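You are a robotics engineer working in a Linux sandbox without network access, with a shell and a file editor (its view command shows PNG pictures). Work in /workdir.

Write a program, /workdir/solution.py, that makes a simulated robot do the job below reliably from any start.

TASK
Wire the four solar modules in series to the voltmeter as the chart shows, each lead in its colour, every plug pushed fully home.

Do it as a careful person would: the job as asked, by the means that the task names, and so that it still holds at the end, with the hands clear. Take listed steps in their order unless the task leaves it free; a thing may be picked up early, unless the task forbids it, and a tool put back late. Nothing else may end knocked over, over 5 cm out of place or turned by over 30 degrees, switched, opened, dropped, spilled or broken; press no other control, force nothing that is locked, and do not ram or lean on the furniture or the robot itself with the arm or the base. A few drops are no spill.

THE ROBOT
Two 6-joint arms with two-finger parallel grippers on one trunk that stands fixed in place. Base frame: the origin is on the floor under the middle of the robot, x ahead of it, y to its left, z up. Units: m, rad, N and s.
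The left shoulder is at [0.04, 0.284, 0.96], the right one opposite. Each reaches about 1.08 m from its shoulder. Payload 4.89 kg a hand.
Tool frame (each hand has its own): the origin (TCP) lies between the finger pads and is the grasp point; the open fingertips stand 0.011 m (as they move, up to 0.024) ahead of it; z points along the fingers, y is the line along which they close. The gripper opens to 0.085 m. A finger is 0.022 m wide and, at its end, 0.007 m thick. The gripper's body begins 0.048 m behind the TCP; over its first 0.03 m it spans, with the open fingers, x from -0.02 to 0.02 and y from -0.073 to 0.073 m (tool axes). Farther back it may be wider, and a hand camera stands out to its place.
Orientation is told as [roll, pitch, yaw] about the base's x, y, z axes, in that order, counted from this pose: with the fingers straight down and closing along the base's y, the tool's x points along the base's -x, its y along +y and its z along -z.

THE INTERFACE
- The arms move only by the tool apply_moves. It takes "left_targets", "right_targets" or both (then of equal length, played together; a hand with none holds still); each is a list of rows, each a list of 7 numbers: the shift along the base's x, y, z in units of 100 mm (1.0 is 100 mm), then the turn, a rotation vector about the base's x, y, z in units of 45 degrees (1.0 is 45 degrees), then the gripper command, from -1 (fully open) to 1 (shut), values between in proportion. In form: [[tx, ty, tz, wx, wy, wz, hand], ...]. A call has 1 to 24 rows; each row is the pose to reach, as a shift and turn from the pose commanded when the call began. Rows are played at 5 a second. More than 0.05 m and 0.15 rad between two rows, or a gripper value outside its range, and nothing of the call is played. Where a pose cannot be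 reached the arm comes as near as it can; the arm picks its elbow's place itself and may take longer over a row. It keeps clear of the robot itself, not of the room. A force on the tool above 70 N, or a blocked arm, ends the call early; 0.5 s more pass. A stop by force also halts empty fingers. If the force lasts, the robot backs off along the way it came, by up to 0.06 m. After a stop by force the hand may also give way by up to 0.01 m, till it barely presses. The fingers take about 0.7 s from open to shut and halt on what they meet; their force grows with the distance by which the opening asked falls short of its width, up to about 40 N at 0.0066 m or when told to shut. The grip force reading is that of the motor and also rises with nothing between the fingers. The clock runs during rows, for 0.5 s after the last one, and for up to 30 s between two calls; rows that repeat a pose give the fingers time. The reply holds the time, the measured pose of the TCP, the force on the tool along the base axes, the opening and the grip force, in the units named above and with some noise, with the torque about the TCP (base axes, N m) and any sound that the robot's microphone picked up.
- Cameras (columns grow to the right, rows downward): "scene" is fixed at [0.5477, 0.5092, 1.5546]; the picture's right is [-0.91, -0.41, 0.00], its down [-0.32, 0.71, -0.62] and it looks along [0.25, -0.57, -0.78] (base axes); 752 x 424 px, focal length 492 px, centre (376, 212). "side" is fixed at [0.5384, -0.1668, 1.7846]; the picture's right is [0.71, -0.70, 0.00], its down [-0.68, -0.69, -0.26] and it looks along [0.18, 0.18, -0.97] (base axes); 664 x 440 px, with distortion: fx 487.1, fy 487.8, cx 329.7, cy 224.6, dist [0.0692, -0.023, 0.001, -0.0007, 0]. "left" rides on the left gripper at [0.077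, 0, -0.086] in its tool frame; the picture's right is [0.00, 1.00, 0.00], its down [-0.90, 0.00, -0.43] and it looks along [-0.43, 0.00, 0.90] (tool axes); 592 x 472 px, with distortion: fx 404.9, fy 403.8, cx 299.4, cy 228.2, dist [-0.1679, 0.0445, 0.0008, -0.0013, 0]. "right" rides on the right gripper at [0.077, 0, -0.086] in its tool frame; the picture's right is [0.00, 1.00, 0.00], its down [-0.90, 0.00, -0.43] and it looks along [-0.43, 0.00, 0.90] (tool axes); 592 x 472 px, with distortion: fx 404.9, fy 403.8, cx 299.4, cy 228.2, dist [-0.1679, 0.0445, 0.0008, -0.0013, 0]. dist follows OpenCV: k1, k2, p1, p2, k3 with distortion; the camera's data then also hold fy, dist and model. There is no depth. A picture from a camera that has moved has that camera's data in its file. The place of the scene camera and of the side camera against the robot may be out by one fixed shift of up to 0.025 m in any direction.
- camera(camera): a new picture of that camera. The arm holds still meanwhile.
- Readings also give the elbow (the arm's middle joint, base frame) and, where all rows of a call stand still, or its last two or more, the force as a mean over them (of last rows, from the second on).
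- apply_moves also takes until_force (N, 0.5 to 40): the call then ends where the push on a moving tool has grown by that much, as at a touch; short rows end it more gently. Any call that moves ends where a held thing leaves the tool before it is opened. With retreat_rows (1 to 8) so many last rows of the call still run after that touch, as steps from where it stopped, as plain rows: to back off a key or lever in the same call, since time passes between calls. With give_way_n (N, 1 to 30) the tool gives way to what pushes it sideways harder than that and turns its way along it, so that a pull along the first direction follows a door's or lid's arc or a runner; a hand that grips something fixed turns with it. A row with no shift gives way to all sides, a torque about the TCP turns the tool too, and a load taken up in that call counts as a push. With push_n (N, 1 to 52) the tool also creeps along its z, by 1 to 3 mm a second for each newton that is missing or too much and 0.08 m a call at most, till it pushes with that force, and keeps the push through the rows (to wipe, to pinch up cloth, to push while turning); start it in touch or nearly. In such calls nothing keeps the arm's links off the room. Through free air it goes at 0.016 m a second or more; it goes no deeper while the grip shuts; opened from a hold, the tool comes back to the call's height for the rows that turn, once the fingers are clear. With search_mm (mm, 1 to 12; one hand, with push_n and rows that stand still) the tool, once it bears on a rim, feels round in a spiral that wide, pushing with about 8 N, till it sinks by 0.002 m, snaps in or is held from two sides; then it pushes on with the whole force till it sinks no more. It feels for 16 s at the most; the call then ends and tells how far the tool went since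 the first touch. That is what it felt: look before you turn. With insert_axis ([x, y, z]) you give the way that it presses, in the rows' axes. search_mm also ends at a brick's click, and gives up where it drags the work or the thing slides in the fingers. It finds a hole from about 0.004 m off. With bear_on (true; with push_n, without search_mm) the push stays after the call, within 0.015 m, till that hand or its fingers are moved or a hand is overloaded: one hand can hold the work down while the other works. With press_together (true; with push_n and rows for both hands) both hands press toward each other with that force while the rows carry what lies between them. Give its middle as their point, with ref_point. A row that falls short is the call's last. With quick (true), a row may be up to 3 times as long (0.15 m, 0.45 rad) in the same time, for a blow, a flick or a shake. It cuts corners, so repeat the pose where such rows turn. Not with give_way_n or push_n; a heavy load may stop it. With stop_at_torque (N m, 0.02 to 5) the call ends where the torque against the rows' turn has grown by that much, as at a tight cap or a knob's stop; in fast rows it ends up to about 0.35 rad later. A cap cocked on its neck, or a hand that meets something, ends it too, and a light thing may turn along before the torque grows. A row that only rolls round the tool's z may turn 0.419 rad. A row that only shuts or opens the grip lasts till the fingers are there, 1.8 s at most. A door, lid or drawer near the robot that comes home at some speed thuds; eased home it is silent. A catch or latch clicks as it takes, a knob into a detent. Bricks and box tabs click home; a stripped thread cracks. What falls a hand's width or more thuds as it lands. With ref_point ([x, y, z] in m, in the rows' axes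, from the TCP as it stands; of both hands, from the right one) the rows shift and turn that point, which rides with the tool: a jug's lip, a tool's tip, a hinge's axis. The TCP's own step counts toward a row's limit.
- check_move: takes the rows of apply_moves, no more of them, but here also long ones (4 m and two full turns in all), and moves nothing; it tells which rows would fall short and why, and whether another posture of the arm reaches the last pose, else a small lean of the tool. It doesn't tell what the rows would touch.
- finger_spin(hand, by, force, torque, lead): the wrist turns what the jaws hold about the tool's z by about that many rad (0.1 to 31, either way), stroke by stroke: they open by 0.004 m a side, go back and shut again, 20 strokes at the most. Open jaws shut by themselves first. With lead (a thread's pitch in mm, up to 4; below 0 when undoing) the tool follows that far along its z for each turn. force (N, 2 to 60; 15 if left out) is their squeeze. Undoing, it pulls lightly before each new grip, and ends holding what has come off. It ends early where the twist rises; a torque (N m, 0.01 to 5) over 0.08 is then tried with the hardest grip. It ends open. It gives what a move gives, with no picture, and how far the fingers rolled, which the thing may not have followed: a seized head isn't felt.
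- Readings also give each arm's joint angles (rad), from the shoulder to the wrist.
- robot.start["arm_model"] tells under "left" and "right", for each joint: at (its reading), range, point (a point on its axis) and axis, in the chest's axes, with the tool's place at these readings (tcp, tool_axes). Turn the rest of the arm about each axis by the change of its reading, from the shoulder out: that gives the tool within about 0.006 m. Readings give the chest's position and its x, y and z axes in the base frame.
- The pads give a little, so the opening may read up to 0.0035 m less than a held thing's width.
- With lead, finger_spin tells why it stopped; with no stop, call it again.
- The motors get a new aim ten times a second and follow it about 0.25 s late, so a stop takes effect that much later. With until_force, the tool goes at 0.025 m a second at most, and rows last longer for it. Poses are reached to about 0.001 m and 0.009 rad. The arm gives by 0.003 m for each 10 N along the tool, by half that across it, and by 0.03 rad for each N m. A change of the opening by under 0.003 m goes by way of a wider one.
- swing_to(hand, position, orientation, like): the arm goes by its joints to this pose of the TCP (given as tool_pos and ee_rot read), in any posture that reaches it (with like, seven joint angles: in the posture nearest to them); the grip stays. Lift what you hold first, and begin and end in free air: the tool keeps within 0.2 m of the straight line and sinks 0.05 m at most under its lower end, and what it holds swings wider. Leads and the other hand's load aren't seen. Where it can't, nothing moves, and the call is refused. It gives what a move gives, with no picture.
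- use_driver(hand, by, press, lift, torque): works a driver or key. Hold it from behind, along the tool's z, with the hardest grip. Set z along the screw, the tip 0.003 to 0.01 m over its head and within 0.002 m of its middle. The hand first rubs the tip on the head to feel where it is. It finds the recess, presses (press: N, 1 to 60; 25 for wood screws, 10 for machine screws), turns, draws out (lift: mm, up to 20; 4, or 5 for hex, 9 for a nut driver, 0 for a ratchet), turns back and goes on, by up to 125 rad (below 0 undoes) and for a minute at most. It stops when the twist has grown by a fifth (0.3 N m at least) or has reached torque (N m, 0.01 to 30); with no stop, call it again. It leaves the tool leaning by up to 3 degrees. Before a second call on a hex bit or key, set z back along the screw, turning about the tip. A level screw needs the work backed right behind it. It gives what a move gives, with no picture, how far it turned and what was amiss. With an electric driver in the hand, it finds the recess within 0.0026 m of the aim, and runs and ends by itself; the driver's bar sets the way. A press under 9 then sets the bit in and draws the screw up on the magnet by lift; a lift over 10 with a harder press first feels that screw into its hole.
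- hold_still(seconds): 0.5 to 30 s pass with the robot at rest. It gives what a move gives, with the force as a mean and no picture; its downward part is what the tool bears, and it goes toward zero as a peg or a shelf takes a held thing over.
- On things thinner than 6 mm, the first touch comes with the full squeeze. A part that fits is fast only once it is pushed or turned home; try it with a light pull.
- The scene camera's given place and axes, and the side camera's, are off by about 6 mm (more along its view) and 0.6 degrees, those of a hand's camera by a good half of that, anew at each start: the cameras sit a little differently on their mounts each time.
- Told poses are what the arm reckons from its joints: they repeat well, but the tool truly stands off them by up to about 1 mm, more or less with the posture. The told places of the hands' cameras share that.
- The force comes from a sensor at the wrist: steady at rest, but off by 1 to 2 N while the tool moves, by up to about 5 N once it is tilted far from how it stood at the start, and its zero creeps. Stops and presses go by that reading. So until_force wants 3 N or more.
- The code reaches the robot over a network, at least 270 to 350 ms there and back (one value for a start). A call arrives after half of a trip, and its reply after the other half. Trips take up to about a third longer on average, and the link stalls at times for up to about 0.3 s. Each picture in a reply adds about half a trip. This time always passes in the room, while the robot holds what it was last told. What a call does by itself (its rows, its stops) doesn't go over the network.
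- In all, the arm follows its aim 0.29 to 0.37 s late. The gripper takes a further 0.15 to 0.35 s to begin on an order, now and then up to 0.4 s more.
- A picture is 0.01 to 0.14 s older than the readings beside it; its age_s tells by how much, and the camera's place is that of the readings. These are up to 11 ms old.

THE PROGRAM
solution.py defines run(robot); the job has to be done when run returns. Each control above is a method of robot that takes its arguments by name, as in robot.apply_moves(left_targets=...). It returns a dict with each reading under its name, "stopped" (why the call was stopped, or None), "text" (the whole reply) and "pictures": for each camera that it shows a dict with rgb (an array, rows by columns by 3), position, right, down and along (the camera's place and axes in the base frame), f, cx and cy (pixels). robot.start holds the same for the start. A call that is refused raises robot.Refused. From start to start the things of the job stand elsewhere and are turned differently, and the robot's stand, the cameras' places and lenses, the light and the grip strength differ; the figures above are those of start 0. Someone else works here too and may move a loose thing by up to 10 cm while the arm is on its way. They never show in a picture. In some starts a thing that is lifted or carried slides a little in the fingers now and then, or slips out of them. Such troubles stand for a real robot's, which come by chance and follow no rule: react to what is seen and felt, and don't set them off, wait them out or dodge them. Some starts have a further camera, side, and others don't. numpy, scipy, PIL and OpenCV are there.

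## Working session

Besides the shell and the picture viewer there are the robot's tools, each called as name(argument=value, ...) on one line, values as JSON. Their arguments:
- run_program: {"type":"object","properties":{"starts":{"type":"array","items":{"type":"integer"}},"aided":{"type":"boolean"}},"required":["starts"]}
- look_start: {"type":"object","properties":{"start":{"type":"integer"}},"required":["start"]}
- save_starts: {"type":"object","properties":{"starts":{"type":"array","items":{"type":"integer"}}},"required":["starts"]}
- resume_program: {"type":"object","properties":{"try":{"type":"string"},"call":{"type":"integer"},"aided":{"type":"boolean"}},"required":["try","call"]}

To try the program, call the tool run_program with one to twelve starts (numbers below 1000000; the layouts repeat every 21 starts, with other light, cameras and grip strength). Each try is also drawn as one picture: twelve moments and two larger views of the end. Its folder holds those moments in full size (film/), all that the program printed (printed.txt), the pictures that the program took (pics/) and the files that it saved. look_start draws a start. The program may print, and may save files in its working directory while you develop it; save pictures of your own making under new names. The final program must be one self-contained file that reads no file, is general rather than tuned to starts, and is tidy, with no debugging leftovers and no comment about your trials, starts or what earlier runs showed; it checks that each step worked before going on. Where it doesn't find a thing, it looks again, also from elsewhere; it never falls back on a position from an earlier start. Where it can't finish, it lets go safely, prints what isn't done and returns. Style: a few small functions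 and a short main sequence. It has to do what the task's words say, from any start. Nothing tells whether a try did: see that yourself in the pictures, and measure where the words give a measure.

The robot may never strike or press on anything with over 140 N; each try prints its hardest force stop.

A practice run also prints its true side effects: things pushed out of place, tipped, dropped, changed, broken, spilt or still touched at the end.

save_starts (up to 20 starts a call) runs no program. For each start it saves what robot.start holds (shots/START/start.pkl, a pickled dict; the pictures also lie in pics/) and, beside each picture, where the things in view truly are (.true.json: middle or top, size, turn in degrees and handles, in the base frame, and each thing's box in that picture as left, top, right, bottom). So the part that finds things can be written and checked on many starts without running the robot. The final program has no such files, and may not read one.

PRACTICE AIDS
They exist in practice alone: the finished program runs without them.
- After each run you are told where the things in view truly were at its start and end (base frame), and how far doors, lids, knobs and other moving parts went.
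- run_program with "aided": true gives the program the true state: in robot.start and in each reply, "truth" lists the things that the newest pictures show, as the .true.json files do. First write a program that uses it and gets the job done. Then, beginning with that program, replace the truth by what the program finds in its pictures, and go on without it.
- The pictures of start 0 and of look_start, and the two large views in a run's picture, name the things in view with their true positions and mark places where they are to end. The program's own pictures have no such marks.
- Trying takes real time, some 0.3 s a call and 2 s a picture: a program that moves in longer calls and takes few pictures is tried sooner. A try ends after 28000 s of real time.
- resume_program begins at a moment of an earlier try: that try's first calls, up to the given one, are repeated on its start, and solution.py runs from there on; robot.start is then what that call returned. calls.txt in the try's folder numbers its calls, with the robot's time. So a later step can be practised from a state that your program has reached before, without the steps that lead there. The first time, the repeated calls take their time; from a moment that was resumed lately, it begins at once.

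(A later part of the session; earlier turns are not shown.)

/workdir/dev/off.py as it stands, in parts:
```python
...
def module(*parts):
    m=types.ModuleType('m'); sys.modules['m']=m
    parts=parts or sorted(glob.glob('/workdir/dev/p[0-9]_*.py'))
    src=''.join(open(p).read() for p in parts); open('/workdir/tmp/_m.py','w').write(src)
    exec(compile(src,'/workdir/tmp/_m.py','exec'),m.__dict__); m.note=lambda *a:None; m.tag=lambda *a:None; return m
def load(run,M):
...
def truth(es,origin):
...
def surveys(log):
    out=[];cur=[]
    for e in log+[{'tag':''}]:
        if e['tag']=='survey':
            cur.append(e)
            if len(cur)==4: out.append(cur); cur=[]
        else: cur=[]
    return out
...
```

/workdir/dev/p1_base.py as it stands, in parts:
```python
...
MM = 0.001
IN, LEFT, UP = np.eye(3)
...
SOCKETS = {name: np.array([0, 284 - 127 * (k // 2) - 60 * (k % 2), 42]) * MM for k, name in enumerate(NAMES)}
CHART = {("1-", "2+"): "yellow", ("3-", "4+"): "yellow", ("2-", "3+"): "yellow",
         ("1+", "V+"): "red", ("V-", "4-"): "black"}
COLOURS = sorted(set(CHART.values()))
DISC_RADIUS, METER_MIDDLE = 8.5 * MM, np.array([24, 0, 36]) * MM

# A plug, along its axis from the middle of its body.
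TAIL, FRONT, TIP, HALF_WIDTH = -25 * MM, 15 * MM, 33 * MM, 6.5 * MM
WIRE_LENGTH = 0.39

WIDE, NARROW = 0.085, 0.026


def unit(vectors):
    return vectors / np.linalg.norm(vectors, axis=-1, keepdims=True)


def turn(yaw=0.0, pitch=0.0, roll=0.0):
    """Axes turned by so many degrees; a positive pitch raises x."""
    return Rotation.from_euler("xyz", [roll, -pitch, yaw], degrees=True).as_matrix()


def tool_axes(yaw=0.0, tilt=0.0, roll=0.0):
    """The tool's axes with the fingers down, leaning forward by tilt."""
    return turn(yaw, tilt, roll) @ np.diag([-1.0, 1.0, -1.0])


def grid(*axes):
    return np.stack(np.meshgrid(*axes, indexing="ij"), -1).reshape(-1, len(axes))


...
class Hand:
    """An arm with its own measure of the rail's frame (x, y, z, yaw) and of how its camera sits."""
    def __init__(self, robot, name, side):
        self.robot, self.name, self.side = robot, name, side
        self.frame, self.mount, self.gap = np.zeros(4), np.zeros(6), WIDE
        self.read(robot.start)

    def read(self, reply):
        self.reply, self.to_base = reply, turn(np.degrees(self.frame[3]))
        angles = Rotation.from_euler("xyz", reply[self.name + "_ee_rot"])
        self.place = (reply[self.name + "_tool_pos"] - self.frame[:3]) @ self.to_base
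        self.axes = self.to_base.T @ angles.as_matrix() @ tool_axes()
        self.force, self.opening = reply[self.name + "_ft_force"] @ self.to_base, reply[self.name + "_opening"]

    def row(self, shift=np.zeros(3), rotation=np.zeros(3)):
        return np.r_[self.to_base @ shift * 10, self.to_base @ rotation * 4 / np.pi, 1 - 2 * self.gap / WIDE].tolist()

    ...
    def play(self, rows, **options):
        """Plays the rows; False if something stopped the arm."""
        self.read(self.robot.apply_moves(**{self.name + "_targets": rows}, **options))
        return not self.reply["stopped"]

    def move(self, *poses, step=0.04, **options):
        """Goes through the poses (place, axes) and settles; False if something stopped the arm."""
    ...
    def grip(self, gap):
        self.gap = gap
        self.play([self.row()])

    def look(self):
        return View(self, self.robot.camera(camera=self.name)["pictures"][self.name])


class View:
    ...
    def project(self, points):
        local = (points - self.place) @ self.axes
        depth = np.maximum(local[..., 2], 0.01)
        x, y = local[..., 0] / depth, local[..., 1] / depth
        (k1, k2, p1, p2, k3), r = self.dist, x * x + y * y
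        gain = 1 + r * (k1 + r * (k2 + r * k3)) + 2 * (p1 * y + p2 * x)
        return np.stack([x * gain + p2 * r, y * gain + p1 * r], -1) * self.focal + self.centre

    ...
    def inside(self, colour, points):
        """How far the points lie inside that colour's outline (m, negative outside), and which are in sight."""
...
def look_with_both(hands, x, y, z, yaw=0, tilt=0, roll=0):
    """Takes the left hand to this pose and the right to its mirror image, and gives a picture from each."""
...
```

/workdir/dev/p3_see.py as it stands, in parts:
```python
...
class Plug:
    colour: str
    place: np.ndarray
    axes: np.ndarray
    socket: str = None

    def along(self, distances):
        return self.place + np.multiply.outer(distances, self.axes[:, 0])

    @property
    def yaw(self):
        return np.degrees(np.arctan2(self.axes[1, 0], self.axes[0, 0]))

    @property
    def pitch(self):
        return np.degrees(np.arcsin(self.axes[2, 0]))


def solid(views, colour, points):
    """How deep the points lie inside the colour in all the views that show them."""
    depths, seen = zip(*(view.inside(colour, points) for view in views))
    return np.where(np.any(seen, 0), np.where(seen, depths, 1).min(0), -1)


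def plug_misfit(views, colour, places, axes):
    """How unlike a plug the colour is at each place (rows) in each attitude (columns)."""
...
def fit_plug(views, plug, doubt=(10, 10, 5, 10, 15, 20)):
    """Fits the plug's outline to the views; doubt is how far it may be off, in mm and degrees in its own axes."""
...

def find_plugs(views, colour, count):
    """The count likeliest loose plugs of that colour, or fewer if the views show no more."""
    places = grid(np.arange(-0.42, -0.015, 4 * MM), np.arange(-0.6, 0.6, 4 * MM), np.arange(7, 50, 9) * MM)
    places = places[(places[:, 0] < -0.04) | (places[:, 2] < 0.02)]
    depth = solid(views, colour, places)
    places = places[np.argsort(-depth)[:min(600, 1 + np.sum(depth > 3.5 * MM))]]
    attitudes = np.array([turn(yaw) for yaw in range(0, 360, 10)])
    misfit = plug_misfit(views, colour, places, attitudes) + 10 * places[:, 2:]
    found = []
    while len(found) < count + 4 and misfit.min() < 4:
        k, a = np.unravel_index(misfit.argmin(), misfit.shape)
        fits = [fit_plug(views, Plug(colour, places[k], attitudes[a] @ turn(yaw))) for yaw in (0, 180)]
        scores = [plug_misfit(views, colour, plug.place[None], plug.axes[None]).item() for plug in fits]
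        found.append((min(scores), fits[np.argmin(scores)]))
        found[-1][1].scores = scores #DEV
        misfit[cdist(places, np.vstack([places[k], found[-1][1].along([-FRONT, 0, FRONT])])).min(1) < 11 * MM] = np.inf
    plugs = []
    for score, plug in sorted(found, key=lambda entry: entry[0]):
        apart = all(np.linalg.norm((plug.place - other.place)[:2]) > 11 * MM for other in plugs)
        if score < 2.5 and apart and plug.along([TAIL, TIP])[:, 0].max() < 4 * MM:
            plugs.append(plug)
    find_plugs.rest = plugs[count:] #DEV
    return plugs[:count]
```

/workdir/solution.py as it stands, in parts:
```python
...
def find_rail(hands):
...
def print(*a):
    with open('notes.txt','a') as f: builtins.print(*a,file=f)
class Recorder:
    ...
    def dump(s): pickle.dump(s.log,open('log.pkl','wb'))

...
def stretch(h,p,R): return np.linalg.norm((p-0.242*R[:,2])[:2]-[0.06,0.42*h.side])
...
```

```bash
cd /workdir && python - <<'E'
s=open('dev/p3_see.py').read()
s=s.replace('''    socket: str = None

''','''    socket: str = None
    home: bool = False

''')
s=s.replace('''def find_plugs(views, colour, count):
    """The count likeliest loose plugs of that colour, or fewer if the views show no more."""
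    places = grid(np.arange(-0.42, -0.015, 4 * MM), np.arange(-0.6, 0.6, 4 * MM), np.arange(7, 50, 9) * MM)
    places = places[(places[:, 0] < -0.04) | (places[:, 2] < 0.02)]
''','''def find_plugs(views, colour, count, seated=()):
    """The count likeliest loose plugs of that colour, or fewer if the views show no more."""
    places = grid(np.arange(-0.42, -0.015, 4 * MM), np.arange(-0.6, 0.6, 4 * MM), np.arange(7, 55, 9) * MM)
    for plug in seated:
        places = places[cdist(places, plug.along([TAIL, -FRONT, 0])).min(1) > 12 * MM]
''')
s=s.replace('''        apart = all(np.linalg.norm((plug.place - other.place)[:2]) > 11 * MM for other in plugs)
''','''        apart = all(np.linalg.norm((plug.place - other.place)[:2]) > 11 * MM for other in [*plugs, *seated])
''')
open('dev/p3_see.py','w').write(s)
E
cat > dev/p4_trace.py <<'E'
def trace(views, plug, others):
    """Follows the plug's wire in space and tells how badly it fits to end at each of the others."""
    step, bends = 8 * MM, grid([-0.7, -0.4, -0.17, 0, 0.17, 0.4, 0.7], [-0.5, -0.2, 0, 0.2, 0.5])
    points, ways, costs = plug.along([TAIL]), -plug.axes.T[:1], np.zeros(1)
    ends, end_ways = np.array([other.along(TAIL) for other in others]), np.array([other.axes[:, 0] for other in others])
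    misfits = np.full(len(others), 30.0)
    for length in np.arange(step, WIRE_LENGTH + 12 * MM, step):
        sideways = unit(np.cross(UP + 0.01 * IN, ways))
        ways = unit(ways[:, None] + bends @ np.stack([sideways, np.cross(ways, sideways)], 1)).reshape(-1, 3)
        points = np.repeat(points, len(bends), 0) + step * ways
        depth = solid(views, plug.colour, points)
        costs = np.add.outer(costs, 4 * np.square(bends).sum(1)).ravel()
        costs += np.where(depth > -1, np.clip(1 - depth / MM, 0, 4), 1.5)
        order = np.argsort(costs)[:6000]
        cells = np.round(np.c_[points[order] / (4 * MM), ways[order] / 0.5])
        keep = order[np.sort(np.unique(cells, axis=0, return_index=True)[1])[:600]]
        points, ways, costs = points[keep], ways[keep], costs[keep]
        if length > WIRE_LENGTH - 12 * MM:
            misfits = np.minimum(misfits, (costs[:, None] + cdist(points, ends) / (2 * MM) + 10 * cdist(ways, end_ways)).min(0))
    return misfits


def pairings(items):
    if not items:
        return [[]]
    return [[(items[0], other)] + rest for other in items[1:]
            for rest in pairings([item for item in items[1:] if item is not other])]


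def pair_up(views, plugs, known):
    """Joins plugs of one colour into leads: by their wires, and by where the leads were or else by lying abreast."""
    if len(plugs) == 2:
        return [tuple(plugs)]
    traced = {plug: dict(zip(plugs, trace(views, plug, plugs))) for plug in plugs}

    def misfit(a, b):
        moves = [sum(np.log1p(np.sum(np.square(new.place - old.place)) / (6 * MM) ** 2) for new, old in zip(pair, lead))
                 for lead in known for pair in ((a, b), (b, a))]
        abreast = abs((a.place - b.place) @ a.axes[:, 0]) / (3 * MM) + 10 * np.linalg.norm(a.axes[:, 0] - b.axes[:, 0])
        return min(traced[a][b], traced[b][a]) + 3 * min(moves or [abreast, 5])

    note("  pairing", np.round(sorted(sum(misfit(*pair) for pair in pairs) for pairs in pairings(plugs))[:2], 1)) #DEV
    return min(pairings(plugs), key=lambda pairs: sum(misfit(*pair) for pair in pairs))


def seated_plug(colour, socket, home):
    return Plug(colour, SOCKETS[socket] - FRONT * IN, np.eye(3), socket, home)


def check_seated(views, plug):
    """The plug as it is now seen in its socket, or None if it has left it."""
    whole = seated_plug(plug.colour, plug.socket, plug.home)
    seen = fit_plug(views, whole, doubt=(6, 1, 1, 0.1, 1, 1))
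    if plug_misfit(views, plug.colour, seen.place[None], seen.axes[None]) > 4:
        return None
    out = (whole.place - seen.place)[0]
    return whole if out < 2.7 * MM else replace(whole, place=whole.place - out * IN, home=False)


def find_leads(views, colour, known):
    """All the leads of that colour as pairs of plugs, or None if a plug isn't found."""
    seated = [check_seated(views, plug) for lead in known for plug in lead if plug.socket]
    seated = [plug for plug in seated if plug]
    count = 2 * list(CHART.values()).count(colour) - len(seated)
    loose = find_plugs(views, colour, count, seated) if count else []
    return pair_up(views, seated + loose, known) if len(loose) == count else None


def survey(hands, known):
    """Looks the table over, from more places while a plug is missing; gives the views and the leads found."""
    for hand in hands:
        hand.gap = WIDE
    views, found = [], dict.fromkeys(COLOURS)
    for inner, outer in [((-0.25, 0.12, 0.36, 0, 0), (-0.17, 0.32, 0.35, 0, -10)),
                         ((-0.1, 0.11, 0.28, 0, -20), (-0.26, 0.38, 0.3, 0, 0)),
                         ((-0.38, 0.15, 0.3, 0, 5), (-0.3, 0.4, 0.36, 0, -20))]:
        views += look_with_both(hands, *inner) + look_with_both(hands, *outer)
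        for colour in COLOURS:
            found[colour] = found[colour] or find_leads(views, colour, [lead for lead in known if lead[0].colour == colour])
        if all(found.values()):
            break
        note("  missing", [c for c in found if not found[c]]); tag("more") #DEV
    return views, [lead for leads in found.values() for lead in leads or []]


def clutter(views, points):
    """Those of the points that a lead fills."""
    points = points[sum(((view.project(points) > 0) & (view.project(points) < view.size)).all(-1) for view in views) > 1]
    return points[np.any([solid(views, colour, points) > 0.3 * MM for colour in COLOURS], 0)]


E
cat > dev/p5_plan.py <<'E'
def assign(leads):
    """The socket for each plug, so that seated plugs stay and the others travel least."""
    def effort(plug, socket):
        way = (plug.place - SOCKETS[socket])[1] ** 2 * (socket[0] != "V")
        return way + 10 * (plug.socket not in (None, socket))

    goals = {}
    for colour in {lead[0].colour for lead in leads}:
        sockets = [socket for link in CHART if CHART[link] == colour for socket in link]
        orders = [sum(ends, ()) for order in itertools.permutations(lead for lead in leads if lead[0].colour == colour)
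                  for ends in itertools.product(*((lead, lead[::-1]) for lead in order))]
        goals.update(zip(min(orders, key=lambda plugs: sum(map(effort, plugs, sockets))), sockets))
    return goals


def under(stage, places, margin):
    """Which places the wire will hang over once the stage's sockets are filled."""
    span = [SOCKETS[socket][1] for socket in stage]
    return (places[..., 1] > min(span) - margin) & (places[..., 1] < max(span) + margin)


def next_job(goals):
    """The plug to handle next, and whether it only has to be laid aside; (None, None) if all are in."""
    for stage in STAGES:
        due = [plug for plug, socket in goals.items() if socket in stage and not (plug.socket == socket and plug.home)]
        if not due:
            continue
        in_the_way = [plug for plug in goals if not plug.socket and plug not in due and under(stage, plug.place, 0.02 * len(stage))]
        if in_the_way and stage[0][0] != "V":
            return in_the_way[0], True
        drift = sum((SOCKETS[goals[plug]] - plug.place)[1] for plug in due)
        return max(due, key=lambda plug: drift * plug.place[1]), False
    return None, None


def free_spot(views, hands, plug, mate, socket):
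    """A bare place for the plug that these hands reach and that no wire plugged in before it will cover."""
    spots = grid(np.arange(-0.17, -0.07, 0.015), np.arange(-0.44, 0.44, 0.01), [HALF_WIDTH])
    filled = clutter(views, grid(np.arange(-0.24, -0.02, 3 * MM), np.arange(-0.48, 0.48, 3 * MM), np.arange(2, 50, 4) * MM))
    filled = filled[cdist(filled, plug.along(np.arange(-70, 20, 5) * MM)).min(1) > 15 * MM]
    nearness = np.clip(1 - cdist(spots[:, :2] / [0.08, 0.045], filled[:, :2] / [0.08, 0.045]).min(1, initial=1), 0, 1)
    earlier = itertools.takewhile(lambda stage: socket not in stage, STAGES)
    cost = np.linalg.norm(spots - plug.place, axis=1) + np.abs(spots - SOCKETS[socket])[:, 1] + 0.8 * nearness
    cost += 3 * np.maximum(np.linalg.norm(spots - mate.place, axis=1) - 0.6 * WIRE_LENGTH, 0)
    cost += sum(3 * under(stage, spots, 0.055) for stage in earlier)
    cost += sum(10 * (hand.stretch(spots, tool_axes(0, TILT)) > 1) for hand in hands)
    return spots[cost.argmin()]


E
cat > dev/p6_act.py <<'E'
def grasp_pose(plug):
    """The tool's pose with the fingertips on the plug's body, clear of any wire on the table."""
    tilt = np.clip(TILT + plug.pitch, 5, 30)
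    axes, tips = tool_axes(plug.yaw, tilt), plug.along(1 * MM)
    tips[2] = max(tips[2], (4.2 + 11 * np.sin(np.radians(tilt))) * MM)
    return tips - FINGERTIP * axes[:, 2], axes


def settled(plug):
    """The plug lying level, and on the table, if it was seen so within what the views can tell."""
    if abs(plug.pitch + 1.5) > 8 or plug.place[2] > 2 * HALF_WIDTH:
        return plug
    return replace(plug, axes=turn(plug.yaw), place=np.append(plug.place[:2], plug.place[2] if plug.place[2] > 9 * MM else HALF_WIDTH))


def way_in(views, plug):
    """Where along the plug the fingers can come down clear of other wires, and whether one lies over its pin."""
    level, foot = turn(plug.yaw), plug.place - HALF_WIDTH * UP
    points = foot + grid(np.arange(-76, 70, 2), np.arange(-22, 23, 2), np.arange(6, 60, 2)) * MM @ level.T
    x, y, z = ((clutter(views, points[points[:, 0] < -8 * MM]) - foot) @ level / MM).T
    beside, above = np.abs(y) > 9, z > 22
    offsets = [offset for offset in range(-60, 60, 5) if offset <= 0 or plug.along(offset * MM)[0] < -0.035]
    counts = [np.sum((beside | above) & (np.abs(x - offset) < 15)) + abs(offset) / 4 + (offset > 0) * 5 for offset in offsets]
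    note("  way in", offsets[np.argmin(counts)], np.int32(counts).tolist(), "pin", np.sum(~beside & (x > 21) & (x < 35))) #DEV
    return offsets[np.argmin(counts)] * MM, np.sum(~beside & (x > 21) & (x < 35)) > 5


def let_go(hand):
    hand.grip(NARROW)
    hand.move((hand.place - 0.06 * hand.axes[:, 2], hand.axes), (hand.place - 0.06 * hand.axes[:, 2] + 0.06 * UP, hand.axes))


def holding(hand):
    return 10 * MM < hand.opening < 15.5 * MM


def pick(hand, views, plug):
    """Grips the plug and lifts it; gives the plug in the tool's frame, or None if the hand hasn't got it."""
    plug, hand.gap = settled(plug), NARROW
    place, axes = grasp_pose(plug)
    if not hand.move((place + 0.08 * UP, axes)):
        return None
    offset, covered = 0, True
    if not plug.socket:
        tag("hover") #DEV
        view = hand.look()
        plug = fit_plug([view], plug, doubt=(3, 4, 0.1, 0.1, 0.1, 8))
        depth, seen = view.inside(plug.colour, plug.along(np.arange(-20, 13, 2) * MM))
        note("  hover", show(plug), round(np.mean(seen & (depth < MM)), 2)) #DEV
        if np.mean(seen & (depth < MM)) > 0.3:
            return None
        place, axes = grasp_pose(plug)
        offset, covered = way_in(views + [view], plug)
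    ahead = turn(plug.yaw)[:, 0]
    landing = place + offset * ahead
    hand.move((landing + 0.08 * UP, axes), (landing + 0.03 * UP, axes), step=0.02)
    if hand.move((landing, axes), (place, axes), step=0.005, until_force=7) or np.linalg.norm(hand.place - place) < 2 * MM:
        hand.grip(0)
    note("  grip", hand.opening, ((hand.place - place) / MM).round(1), hand.force.round(1)) #DEV
    if not holding(hand):
        tag("badgrip"); hand.look() #DEV
        let_go(hand)
        return None
    held = Plug(plug.colour, (plug.place - hand.place) @ hand.axes * [1, 0, 1], axes.T @ turn(plug.yaw, plug.pitch))
    if covered or offset < 0:
        hand.move((hand.place - 0.03 * ahead, axes), step=0.005)
    hand.move((hand.place + (CARRY_HEIGHT - plug.place[2]) * UP, axes), step=0.015)
    return held


def pose_for(held, place):
    """The tool's pose that has the held plug at this place, pointing at the sockets."""
    return place - held.axes.T @ held.place, held.axes.T


def lay_down(hand, held, spot):
    hand.move(pose_for(held, np.append(spot[:2], CARRY_HEIGHT)), pose_for(held, spot + 0.025 * UP), step=0.015)
    if holding(hand):
        hand.move(pose_for(held, spot + MM * UP), step=0.004, until_force=6)


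def insert(hand, held, socket):
    """Pushes the held plug home and hears it snap; if it doesn't, draws it back and gives False."""
    def pin_in(depth, rise=0.0):
        return pose_for(held, SOCKETS[socket] + (depth * MM - TIP) * IN + rise * UP)

    def depth():
        return (hand.place - pin_in(0)[0])[0] / MM

    rise = CARRY_HEIGHT - SOCKETS[socket][2]
    hand.move(pin_in(-40, rise), pin_in(-22), pin_in(-10), step=0.015)
    tag("aim"); hand.look(); note("  aim", hand.opening, hand.force.round(1), check(hand, held)) #DEV
    if not holding(hand):
        return False
    hand.heard = ""
    if not hand.move(pin_in(7), step=0.0015, until_force=8) and holding(hand):
        note("  touched", ((hand.place - pin_in(0)[0]) / MM).round(1), hand.force.round(1)) #DEV
        hand.play([hand.row()], push_n=20, search_mm=6, insert_axis=(hand.to_base @ IN).tolist(),
                  ref_point=(hand.to_base @ hand.axes @ held.along(TIP)).tolist())
    note("  enter", ((hand.place - pin_in(0)[0]) / MM).round(1), hand.force.round(1)) #DEV
    if depth() > 4 and holding(hand):
        hand.move((hand.place + (28 - depth()) * MM * IN, hand.axes), step=0.0015, until_force=float(np.clip(24 + hand.force[0], 3, 24)))
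    note("  push", ((hand.place - pin_in(0)[0]) / MM).round(1), hand.force.round(1), "snap" in hand.heard) #DEV
    if "snap" in hand.heard:
        hand.play([hand.row(hand.force * 0.15 * MM)] * 2)
        return True
    hand.move((hand.place - (depth() + 22) * MM * IN, hand.axes), pin_in(-40, rise), step=0.01)
    return False


def handle(hands, views, plug, mate, socket, aside):
    """Takes the plug to its socket, or else to a free spot; gives the plug as it should be afterwards."""
    poses = grasp_pose(plug), grasp_pose(seated_plug(plug.colour, socket, True))
    hand = min(hands, key=lambda hand: max(hand.stretch(*pose) for pose in poses) + (hand.stretch(*poses[0]) > 1))
    other = min(hands, key=lambda hand: hand.stretch(*poses[1]))
    note(" ", hand.name, [round(hand.stretch(*pose), 2) for pose in poses]) #DEV
    held = pick(hand, views, plug)
    if not held:
        return plug
    if holding(hand) and not aside and hand.stretch(*poses[1]) <= 1 and abs(plug.pitch) < 25 and insert(hand, held, socket):
        plug = seated_plug(plug.colour, socket, True)
    else:
        if holding(hand):
            lay_down(hand, held, free_spot(views, [hand, other], plug, mate, socket))
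        plug = Plug(plug.colour, np.append((hand.place + hand.axes @ held.place)[:2], HALF_WIDTH), np.eye(3))
        note("  left at", show(plug), hand.opening) #DEV
    let_go(hand)
    return plug


def wire_up(hands, leads):
    """Looks and moves one plug, over and over; leads is kept up to date."""
    for _ in range(MAX_STEPS):
        tag("survey") #DEV
        views, found = survey(hands, leads)
        lost = [tuple(replace(plug, home=False) for plug in lead) for lead in leads
                if all(lead[0].colour != other[0].colour for other in found)]
        leads[:] = found + lost
        goals = assign(found)
        plug, aside = next_job(goals)
        audit(_, hands, found, plug, goals, aside) #DEV
        if not plug:
            return
        k = next(k for k, lead in enumerate(leads) if plug in lead)
        mate = next(other for other in leads[k] if other is not plug)
        leads[k] = handle(hands, views, plug, mate, goals[plug], aside), mate


def run(robot):
    hands, leads = [Hand(robot, "left", 1), Hand(robot, "right", -1)], []
    try:
        if find_rail(hands):
            wire_up(hands, leads)
    except robot.Refused as refusal:
        print("A move was refused:", refusal)
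        for hand in hands:
            let_go(hand)
    done = [{plug.socket for plug in lead if plug.home} for lead in leads]
    for link, colour in CHART.items():
        if set(link) not in done:
            print(f"Not done: the {colour} lead from {link[0]} to {link[1]}.")
E
python - <<'E'
s=open('/workdir/dev/p1_base.py').read()
s=s.replace('''WIDE, NARROW = 0.085, 0.026
''','''WIDE, NARROW, FINGERTIP = 0.085, 0.026, 0.0237
TILT, CARRY_HEIGHT, MAX_STEPS = 20, 0.068, 22
''')
s=s.replace('''COLOURS = sorted(set(CHART.values()))
''','''COLOURS = sorted(set(CHART.values()))
# The order of work: wires that cross others come last.
STAGES = [("1+",), ("4-",), ("1-", "2+"), ("3-", "4+"), ("2-", "3+"), ("V+",), ("V-",)]
''')
s=s.replace('''        self.frame, self.mount, self.gap = np.zeros(4), np.zeros(6), WIDE
''','''        self.frame, self.mount, self.gap, self.heard = np.zeros(4), np.zeros(6), WIDE, ""
        self.pivot = np.array(robot.start["arm_model"][name]["point"][0][:2])
''')
s=s.replace('''    def row(self,''','''    def stretch(self, place, axes):
        """How much of the arm's reach the pose takes."""
        wrist = (place - 0.242 * axes[:, 2]) @ self.to_base.T + self.frame[:3]
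        return np.linalg.norm(wrist[..., :2] - self.pivot, axis=-1) / 0.905

    def row(self,''')
s=s.replace('''        return not self.reply["stopped"]
''','''        self.heard += self.reply["text"]
        return not self.reply["stopped"]
''')
open('/workdir/dev/p1_base.py','w').write(s)
E
cat > dev/rec2.py <<'E'

import pickle, time, traceback
_R=None; _T0=time.time()
def note(*a):
    with open('notes.txt','a') as f: print(*a,file=f)
def tag(t): _R.tag=t
def show(p): return '%s %s yaw %.0f pitch %.0f %s'%(p.colour,(p.place*1000).round(1).tolist(),p.yaw,p.pitch,(p.socket,p.home) if p.socket else '')
def _truth(es,hand):
    origin=np.array([0.8968,round((hand.frame[1]+0.03)/0.05)*0.05-0.03,0.74]); leads={}
    for e in es:
        key=None
        for t in e['truth'] or []:
            if t['name'].endswith('lead'): key=(t['name'].split()[0],tuple(t['centre'])); key=next((k for k in leads if k[0]==key[0] and np.linalg.norm(np.subtract(k[1],key[1]))<0.004),key); leads.setdefault(key,[])
            elif t['name'].endswith('plug') and key and t['name'].startswith(key[0]):
                if all(np.linalg.norm(np.subtract(t['centre'],q['centre']))>0.005 for v in leads.values() for q in v): leads[key].append(t)
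    out=[]
    for i,(k,v) in enumerate(leads.items()):
        for t in v:
            R=turn(t['yaw']+90,t['tilt']-90); c=np.array(t['centre']); c[2]=np.mean(t['foot_top_z']+[c[2]])
            out.append(Plug(k[0],c-0.004*R[:,0]-origin,R)); out[-1].lead=i
    return out
def check(hand,held):
    T=_truth(_R.log[-1:],hand); p=hand.place+hand.axes@held.place
    if not T: return ''
    t=min(T,key=lambda t:np.linalg.norm(t.place-p)); return 'true-off %s tip %s yaw %.0f pitch %.0f'%(((t.place-p)*1000).round(1),((t.along(TIP)-p-TIP*IN)*1000).round(1),t.yaw,t.pitch)
def audit(step,hands,found,plug,goals,aside):
    T=_truth(_R.log[-4:],hands[0])
    for lead in found if T else []:
        ts=[min(T,key=lambda t:np.linalg.norm(t.place-p.place)) for p in lead]
        for p,t in zip(lead,ts):
            if np.linalg.norm(t.place-p.place)>0.005 or t.axes[:,0]@p.axes[:,0]<0.975 or (p.home and t.place[0]-p.place[0]<-0.0015): note('  !!WRONG',show(p),'true',show(t))
        if ts[0].lead!=ts[1].lead: note('  !!PAIR',*map(show,lead))
    note('STEP',step,'call',_R.n,'real',round(time.time()-_T0),plug and show(plug),'->',goals.get(plug),'ASIDE' if aside else '', '| true '+show(min(T,key=lambda t:np.linalg.norm(t.place-plug.place))) if T and plug else '')
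    _R.log[-1]['leads']=[[vars(p) for p in l] for l in found]
class Recorder:
    def __init__(s, robot):
        s.r=robot; s.start=robot.start; s.Refused=robot.Refused; s.log=[]; s.last={k:v for k,v in robot.start.items() if k not in('pictures','text','arm_model')}; s.tag='cal'; s.n=0
    def camera(s, camera):
        rep=s.r.camera(camera=camera); s.n+=1
        pic=dict(rep['pictures'][camera]); pic['rgb']=cv2.imencode('.png',pic['rgb'])[1]
        s.log.append(dict(tag=s.tag,cam=camera,pic=pic,truth=rep.get('truth'),state=s.last,call=s.n)); return rep
    def __getattr__(s,name):
        def f(**kw):
            rep=getattr(s.r,name)(**kw); s.n+=1
            if 't' in rep: s.last={k:v for k,v in rep.items() if k not in('pictures','text','truth')}
            extra=[l for l in rep['text'].split('\n') if not l.startswith(('right_','chest','left_','left joints','right joints','t:','head pan'))]
            if extra and not ('snap' in rep['text'] and 'until_force' in kw and 'left the' not in rep['text']): note('   [call %d t=%s]'%(s.n,rep.get('t')),extra)
            return rep
        return f
_run=run
def run(robot):
    global _R
    _R=Recorder(robot)
    try: _run(_R)
    except Exception: note(traceback.format_exc()); print(traceback.format_exc()[-400:])
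    finally: pickle.dump(_R.log,open('log.pkl','wb'))
E
cat > dev/build.sh <<'E'
#!/bin/bash
# build.sh dev|final
cd /workdir
if [ "$1" = final ]; then cat dev/p[0-9]_*.py | grep -v '#DEV' > solution.py; else cat dev/p[0-9]_*.py dev/rec2.py > solution.py; fi
python -c "import ast;ast.parse(open('solution.py').read())" && wc -l solution.py
E
chmod +x dev/build.sh; dev/build.sh dev
cat > tmp/t_plan.py <<'E'
import sys; sys.path.insert(0,'dev')
from off import *
from multiprocessing import Pool
M=module(); cv2.setNumThreads(1)
def one(d):
    out=[]; M.note=lambda *a:out.append(' '.join(map(str,a)))
    log,org,view=load(d,M); es=surveys(log)[0]; vs=[view(e) for e in es]; T=truth(es,org); t0=time.process_time()
    leads=sum([M.find_leads(vs,c,[]) for c in M.COLOURS],[]); t1=time.process_time()
    ok=[len({min(T,key=lambda t:np.linalg.norm(t['place']-p.place))['lead'] for p in l}) for l in leads]
    goals=M.assign(leads); p,aside=M.next_job(goals); hands=[view.hand(c) for c in('left','right')]
    q=next(p for p in goals if goals[p]=='V+'); spot=M.free_spot(vs,hands[:1],q,q,'V+'); t2=time.process_time()
    for p2 in goals:
        o=M.way_in(vs,M.settled(p2)); 
        if not(o[0] or o[1]): out.pop()
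        else: out[-1]+=' %s %s'%(p2.colour,(p2.place*1000).round())
    return [(d,ok,goals[p],aside,q.place,spot,round(t1-t0,1),round(t2-t1,1))]+out
if __name__=='__main__':
    for r in Pool(2).map(one,sorted(sum([glob.glob(a) for a in sys.argv[1:]],[])),1): print(*r,sep='\n')
E
export OMP_NUM_THREADS=1 OPENBLAS_NUM_THREADS=1; python tmp/t_plan.py 'runs/00[56]*'
```

```text
729 solution.py
('runs/005_start1', [1, 1, 1, 1, 1], '1+', False, array([-0.15,  0.15,  0.01]), array([-0.16,  0.34,  0.01]), 11.3, 0.9)
  pairing [28.1 98.6]
  way in -35 [15, 13, 12, 11, 10, 8, 9, 14, 17, 19, 21, 23, 20, 20] pin 1 yellow [-45. 198.   8.]
  way in -35 [15, 13, 12, 11, 10, 8, 15, 63, 182, 300, 378, 402, 410] pin 22 yellow [-35. 119.   8.]
  way in -40 [15, 13, 12, 11, 10, 11, 28, 48, 68, 88, 101, 98, 79, 64, 44, 23, 11, 11, 12, 13, 15, 16, 17, 18] pin 0 black [ -98. -352.    4.]
  way in -35 [15, 13, 12, 11, 10, 8, 18, 31, 49, 60, 74, 75, 63, 55, 37, 25, 12, 11, 12, 13, 15, 16, 17, 18] pin 0 black [-111. -273.    4.]
('runs/005_start4', [1, 1, 1, 1, 1], '1+', False, array([-0.19,  0.24,  0.01]), array([-0.08,  0.34,  0.01]), 11.0, 0.9)
  pairing [ 35.4 100.6]
  way in -40 [17, 15, 14, 12, 12, 17, 35, 63, 103, 148, 205, 236, 241, 220, 183, 136, 89, 51, 40, 45, 54, 60, 70, 88] pin 0 yellow [-152.  -87.    8.]
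  way in -15 [20, 14, 12, 11, 10, 8, 7, 7, 7, 6, 8, 8, 7, 12, 13, 16, 17, 19, 23, 26, 35, 41, 47, 53] pin 1 yellow [-157. -164.    7.]
  way in 20 [15, 13, 12, 11, 22, 51, 99, 167, 226, 271, 284, 252, 202, 136, 80, 30, 10, 11, 12, 13, 15, 16, 17, 18] pin 0 black [-148. -329.    4.]
  way in 20 [15, 13, 12, 11, 15, 15, 33, 56, 91, 112, 112, 107, 89, 67, 36, 14, 10, 11, 12, 13, 15, 16, 17, 18] pin 0 black [-105. -262.    4.]
  way in -35 [15, 13, 12, 11, 10, 8, 12, 41, 64, 98, 121, 141, 135, 111, 88, 53, 31, 11, 12, 13, 15, 16, 17, 18] pin 0 red [-178.  318.    7.]
  way in -35 [15, 13, 12, 11, 10, 8, 10, 24, 49, 69, 92, 108, 106, 97, 72, 47, 29, 13, 12, 13, 15, 16, 17, 18] pin 0 red [-186.  238.    8.]
('runs/006_start12', [1, 1, 1, 1, 1], '1+', False, array([-0.03,  0.35,  0.01]), array([-0.08,  0.43,  0.01]), 11.4, 0.9)
  pairing [27.6 55.6]
  way in -25 [15, 13, 12, 11, 10, 8, 7, 7, 12, 14, 14, 13, 12, 17, 12, 9, 10, 11, 12, 13, 15, 16, 17, 18] pin 0 yellow [-111. -119.    7.]
  way in -40 [15, 13, 12, 11, 10, 16, 39, 59, 90, 112, 129, 120, 95, 76, 49, 26, 10, 11, 12, 13, 15, 16, 17, 18] pin 0 black [-101. -362.    4.]
  way in -40 [15, 13, 12, 11, 10, 11, 25, 41, 57, 73, 86, 81, 68, 57, 41, 23, 12, 11, 12, 13, 15, 16, 17, 18] pin 0 black [-102. -281.    4.]
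  way in -35 [15, 13, 12, 11, 10, 9, 29, 52, 105, 136, 143, 141, 119, 96, 48, 14, 10, 11, 12] pin 0 red [-63. 273.   7.]
  way in -55 [15, 13, 28, 110, 226, 413, 726, 986, 1264, 1397, 1369, 1202, 888] pin 0 red [-31. 346.   8.]
('runs/006_start14', [1, 1, 1, 1, 1], '1+', False, array([-0.13,  0.35,  0.01]), array([-0.13,  0.39,  0.01]), 10.6, 0.8)
  pairing [54.9 95.8]
  way in -30 [15, 13, 12, 11, 10, 8, 7, 9, 17, 28, 31, 30, 29, 32, 24, 11, 10, 11, 12, 13, 15, 16, 17, 18] pin 0 yellow [ -97. -102.    7.]
  way in 45 [94, 111, 117, 109, 98, 102, 102, 90, 92, 105, 123, 112, 101, 99, 86, 69, 52, 39, 26, 23, 20, 17, 17, 18] pin 11 yellow [-155.   62.    6.]
  way in 15 [27, 26, 25, 20, 18, 22, 36, 57, 79, 84, 82, 73, 53, 36, 15, 12, 17, 22, 26, 27, 28, 25, 24, 21] pin 0 yellow [-159.  -16.    7.]
  way in -35 [15, 13, 12, 11, 10, 8, 17, 35, 55, 68, 90, 96, 85, 68, 52, 37, 17, 11, 12, 13, 15, 16, 17, 18] pin 0 black [ -98. -363.    5.]
  way in -35 [15, 13, 12, 11, 10, 8, 12, 22, 42, 48, 57, 61, 55, 50, 30, 23, 15, 11, 12, 13, 15, 16, 17, 18] pin 0 black [-127. -288.    4.]
  way in -35 [15, 13, 12, 11, 10, 8, 19, 46, 66, 93, 113, 120, 107, 85, 65, 35, 18, 11, 12, 13, 15, 16, 17, 18] pin 0 red [-132.  265.    8.]
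  way in -40 [15, 13, 12, 11, 10, 10, 26, 45, 71, 97, 115, 120, 102, 88, 62, 35, 18, 11, 12, 13, 15, 16, 17, 18] pin 0 red [-126.  345.    7.]
('runs/006_start15', [1, 1, 1, 1, 1], '1+', False, array([-0.08,  0.33,  0.01]), array([-0.08,  0.38,  0.01]), 9.2, 0.7)
  pairing [36.8 99.9]
  way in -25 [15, 13, 12, 11, 10, 8, 7, 6, 7, 19, 40, 41, 40, 46, 45, 30, 12, 11] pin 0 yellow [-60. 130.   6.]
  way in -40 [15, 13, 12, 11, 10, 14, 25, 45, 70, 86, 97, 90, 78, 58, 38, 21, 11, 12, 12, 13, 15, 16, 17, 18] pin 0 yellow [-170.   15.    7.]
  way in -40 [15, 13, 12, 11, 10, 21, 31, 52, 83, 120, 164, 165, 155, 137, 108, 67, 27, 11, 12, 13, 15, 16, 17, 18] pin 0 yellow [-155.  -66.    6.]
  way in -45 [15, 13, 12, 11, 46, 130, 324, 536, 801, 966, 1027, 931, 757, 518, 285, 109] pin 0 black [ -51. -303.    3.]
  way in -40 [15, 13, 12, 11, 10, 12, 32, 49, 68, 87, 99, 95, 73, 61, 42, 22, 11, 11, 12, 13, 15] pin 0 red [-77. 331.   5.]
('runs/006_start16', [1, 1, 1, 1, 1], '1+', False, array([-0.17,  0.17,  0.01]), array([-0.17,  0.34,  0.01]), 10.5, 0.9)
  pairing [28.3 94.8]
  way in -30 [15, 13, 12, 11, 10, 8, 7, 14, 21, 27, 30, 29, 28, 26, 19, 12, 10, 11, 12, 13, 15, 16, 17, 18] pin 0 yellow [ -94. -105.    7.]
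  way in -30 [15, 13, 12, 11, 10, 8, 7, 10, 16, 21, 25, 24, 23, 25, 19, 11, 10, 11, 12, 13, 15, 18, 26, 45] pin 0 yellow [-138. -172.    7.]
  way in -20 [15, 13, 12, 11, 10, 8, 7, 6, 5, 17, 49, 53, 52, 58, 59, 42] pin 0 yellow [-51. 126.   7.]
  way in -40 [15, 13, 12, 11, 10, 14, 36, 71, 95, 122, 141, 131, 110, 80, 56, 25, 10, 11, 12, 13, 15, 16, 17, 18] pin 0 black [-119. -307.    4.]
  way in 55 [784, 738, 457, 275, 81, 24, 41, 122, 241, 371, 511, 654, 656, 580, 469, 339, 209, 65, 32, 28, 27, 22, 19, 18] pin 0 red [-187.  249.    7.]
  way in 15 [35, 47, 71, 92, 121, 130, 120, 120, 104, 84, 54, 39, 31, 20, 13, 9, 10, 11, 16, 28, 39, 51, 61, 72] pin 44 red [-172.  171.    7.]
('runs/006_start18', [1, 1, 1, 1, 1], '1+', False, array([-0.15,  0.24,  0.01]), array([-0.11,  0.34,  0.01]), 9.7, 0.6)
  pairing [ 46.3 102.1]
  way in -35 [16, 14, 13, 11, 10, 8, 10, 18, 29, 36, 40, 42, 38, 35, 24, 16, 13, 11, 12, 13, 15, 16, 17, 18] pin 2 yellow [-165.  -71.    7.]
  way in -30 [15, 13, 12, 11, 10, 8, 7, 8, 9, 11, 16, 15, 14, 18, 17, 14, 10, 11, 12, 13, 15, 16, 17, 18] pin 0 yellow [-109.   39.    7.]
  way in -40 [15, 13, 12, 11, 11, 25, 50, 84, 127, 149, 155, 131, 111, 76, 39, 16] pin 0 black [ -51. -378.    4.]
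  way in -40 [15, 13, 12, 11, 10, 16, 40, 98, 188, 243, 280, 276, 250, 197, 107] pin 0 black [ -48. -298.    4.]
  way in -45 [15, 13, 12, 11, 14, 40, 91, 188, 280, 359, 412, 398, 345, 253, 161, 73, 25, 11, 12, 13, 15, 16, 17, 18] pin 0 red [-196.  303.    7.]
  way in -40 [15, 13, 12, 11, 11, 21, 65, 133, 254, 327, 398, 395, 352, 289, 168, 79, 23, 11, 12, 13, 15, 16, 17, 18] pin 0 red [-148.  238.    7.]
('runs/006_start2', [1, 1, 1, 1, 1], '1+', False, array([-0.21,  0.17,  0.01]), array([-0.17,  0.34,  0.01]), 10.1, 0.9)
  pairing [34.7 58.8]
  way in -30 [17, 13, 12, 11, 10, 8, 7, 11, 14, 16, 21, 21, 20, 21, 18, 13, 11, 11, 12, 13, 15, 16, 17, 18] pin 0 yellow [-103. -109.    8.]
  way in -35 [15, 13, 12, 11, 10, 8, 9, 16, 35, 49, 64, 74, 71, 69, 50, 32, 21, 11, 12, 13, 15, 16, 17, 18] pin 0 black [-190. -242.    5.]
  way in -35 [15, 13, 12, 11, 10, 8, 13, 29, 49, 65, 91, 104, 97, 86, 66, 46, 24, 11, 12, 13, 15, 16, 17, 18] pin 0 black [-186. -322.    4.]
  way in -35 [15, 13, 12, 11, 10, 8, 11, 34, 53, 74, 101, 116, 114, 96, 77, 51, 29, 14, 12, 13, 15, 16, 17, 18] pin 0 red [-207.  246.    7.]
  way in 25 [100, 104, 109, 59, 36, 30, 21, 21, 20, 23, 36, 42, 41, 40, 35, 30, 18, 12, 14, 16, 19, 20, 23, 24] pin 0 red [-206.  167.    7.]
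('runs/006_start3', [1, 1, 1, 1, 1], '1+', False, array([-0.08,  0.38,  0.01]), array([-0.08,  0.42,  0.01]), 8.9, 0.7)
  pairing [46.2 99.7]
  way in -25 [15, 13, 12, 11, 10, 8, 7, 7, 9, 9, 10, 9, 8, 13, 11, 9, 10, 11, 12, 13, 15, 16, 17, 18] pin 0 yellow [ -99. -108.    7.]
  way in -45 [15, 13, 12, 11, 14, 17, 39, 77, 116, 172, 214, 232, 208, 175, 136, 70, 34, 11, 13, 14, 16, 17, 18, 18] pin 0 yellow [-127. -183.    7.]
  way in -30 [20, 13, 12, 11, 10, 8, 8, 18, 43, 58, 71, 70, 68] pin 0 black [ -37. -205.    4.]
  way in -60 [29, 59, 152, 278, 532, 707, 962, 1136, 1351, 1329, 1241, 1008, 815] pin 45 black [ -35. -285.    5.]
  way in -40 [15, 13, 12, 11, 10, 15, 49, 78, 110, 144, 164, 154, 122, 98, 66, 29, 12, 11, 12, 13] pin 0 red [-73. 297.   7.]
  way in -40 [15, 13, 12, 11, 10, 18, 56, 90, 123, 158, 180, 168, 131, 96, 69, 33, 12, 11, 12, 13, 15] pin 0 red [-76. 377.   7.]
('runs/006_start5', [1, 1, 1, 1, 1], '1+', False, array([-0.1 ,  0.37,  0.01]), array([-0.14,  0.41,  0.01]), 11.7, 1.0)
  pairing [31.7 53.2]
  way in -35 [15, 13, 12, 11, 10, 8, 17, 47, 90, 124, 150, 152, 141, 108] pin 0 yellow [-44. 207.   7.]
  way in -45 [15, 13, 12, 11, 21, 102, 355, 541, 733, 832, 873, 774, 538] pin 0 yellow [-37. 127.   7.]
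  way in -30 [15, 13, 12, 11, 10, 8, 7, 9, 12, 14, 15, 14, 13, 16, 13, 10, 10, 11, 12, 13, 15, 16, 17, 18] pin 0 yellow [-88. -76.   7.]
  way in -30 [15, 13, 12, 11, 10, 8, 7, 8, 10, 10, 12, 11, 10, 14, 12, 10, 10, 11, 12, 13, 15, 16, 17, 18] pin 0 yellow [-124. -148.    7.]
  way in -45 [15, 13, 12, 11, 47, 208, 433, 689, 851, 960, 1006, 843, 644] pin 73 yellow [-35.  82.   8.]
  way in -15 [15, 13, 12, 11, 10, 8, 7, 6, 5, 3, 8, 7, 6, 12, 13, 14] pin 0 yellow [-50.   3.   7.]
  way in -35 [15, 13, 12, 11, 10, 9, 23, 41, 56, 72, 85, 85, 69, 56, 41, 24, 12, 11, 12, 13, 15, 16, 17, 18] pin 0 black [-111. -373.    3.]
  way in -35 [15, 13, 12, 11, 10, 9, 18, 33, 46, 56, 69, 68, 57, 47, 34, 23, 11, 11, 12, 13, 15, 16, 17, 18] pin 0 black [-118. -292.    4.]
  way in 20 [15, 13, 12, 11, 22, 72, 123, 187, 243, 304, 312, 259, 206, 146, 91, 24, 10, 11, 12] pin 0 red [-63. 296.   6.]
  way in 20 [15, 13, 12, 11, 21, 58, 113, 180, 233, 271, 277, 237, 180, 118, 65, 23, 10, 11, 12, 13, 15, 16, 17, 18] pin 0 red [-102.  366.    6.]
('runs/006_start6', [1, 1, 1, 1, 1], '1+', False, array([-0.11,  0.23,  0.01]), array([-0.17,  0.36,  0.01]), 9.1, 0.7)
  pairing [44.6 75.2]
  way in -20 [15, 13, 12, 11, 10, 8, 7, 6, 5, 5, 22, 24, 23, 29, 30, 26] pin 0 yellow [ -54. -193.    7.]
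  way in -30 [15, 13, 12, 11, 10, 8, 7, 9, 10, 11, 19, 28, 27, 30, 29, 27, 20] pin 0 yellow [-59. -69.   7.]
  way in -40 [15, 13, 12, 11, 10, 13, 43, 91, 228, 342, 412, 428, 397, 354, 217, 92, 33, 11] pin 0 black [ -60. -369.    5.]
  way in -40 [15, 13, 12, 11, 10, 11, 23, 37, 52, 64, 79, 78, 64, 55, 40, 27, 13, 11, 12, 13] pin 0 black [ -73. -290.    4.]
  way in -35 [15, 13, 12, 11, 10, 8, 26, 48, 69, 88, 111, 113, 93, 76, 55, 33, 13, 11, 12, 13, 15, 16, 17, 18] pin 0 red [-117.  313.    6.]
('runs/006_start8', [1, 1, 1, 1, 1], '1+', False, array([-0.08,  0.39,  0.01]), array([-0.13,  0.43,  0.01]), 11.0, 1.0)
  pairing [29.8 98.9]
  way in -40 [15, 13, 12, 11, 10, 18, 120, 204, 349, 439, 492, 485, 381, 288] pin 72 yellow [-41. 107.   7.]
  way in -40 [15, 13, 12, 11, 11, 31, 93, 185, 339, 448, 522, 509, 445, 350, 204] pin 0 black [ -47. -358.    4.]
  way in -45 [15, 13, 12, 11, 58, 136, 325, 501, 761, 871, 877, 789, 607] pin 23 black [ -37. -278.    3.]
  way in -50 [15, 13, 12, 25, 111, 276, 508, 763, 1049, 1225, 1268, 1114, 890, 605, 354] pin 0 red [-44. 316.   6.]
  way in 20 [15, 13, 12, 11, 42, 82, 158, 225, 270, 296, 287, 244, 166, 104, 59, 25, 10, 11, 12, 13, 15, 16, 17] pin 0 red [-83. 387.   7.]
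```

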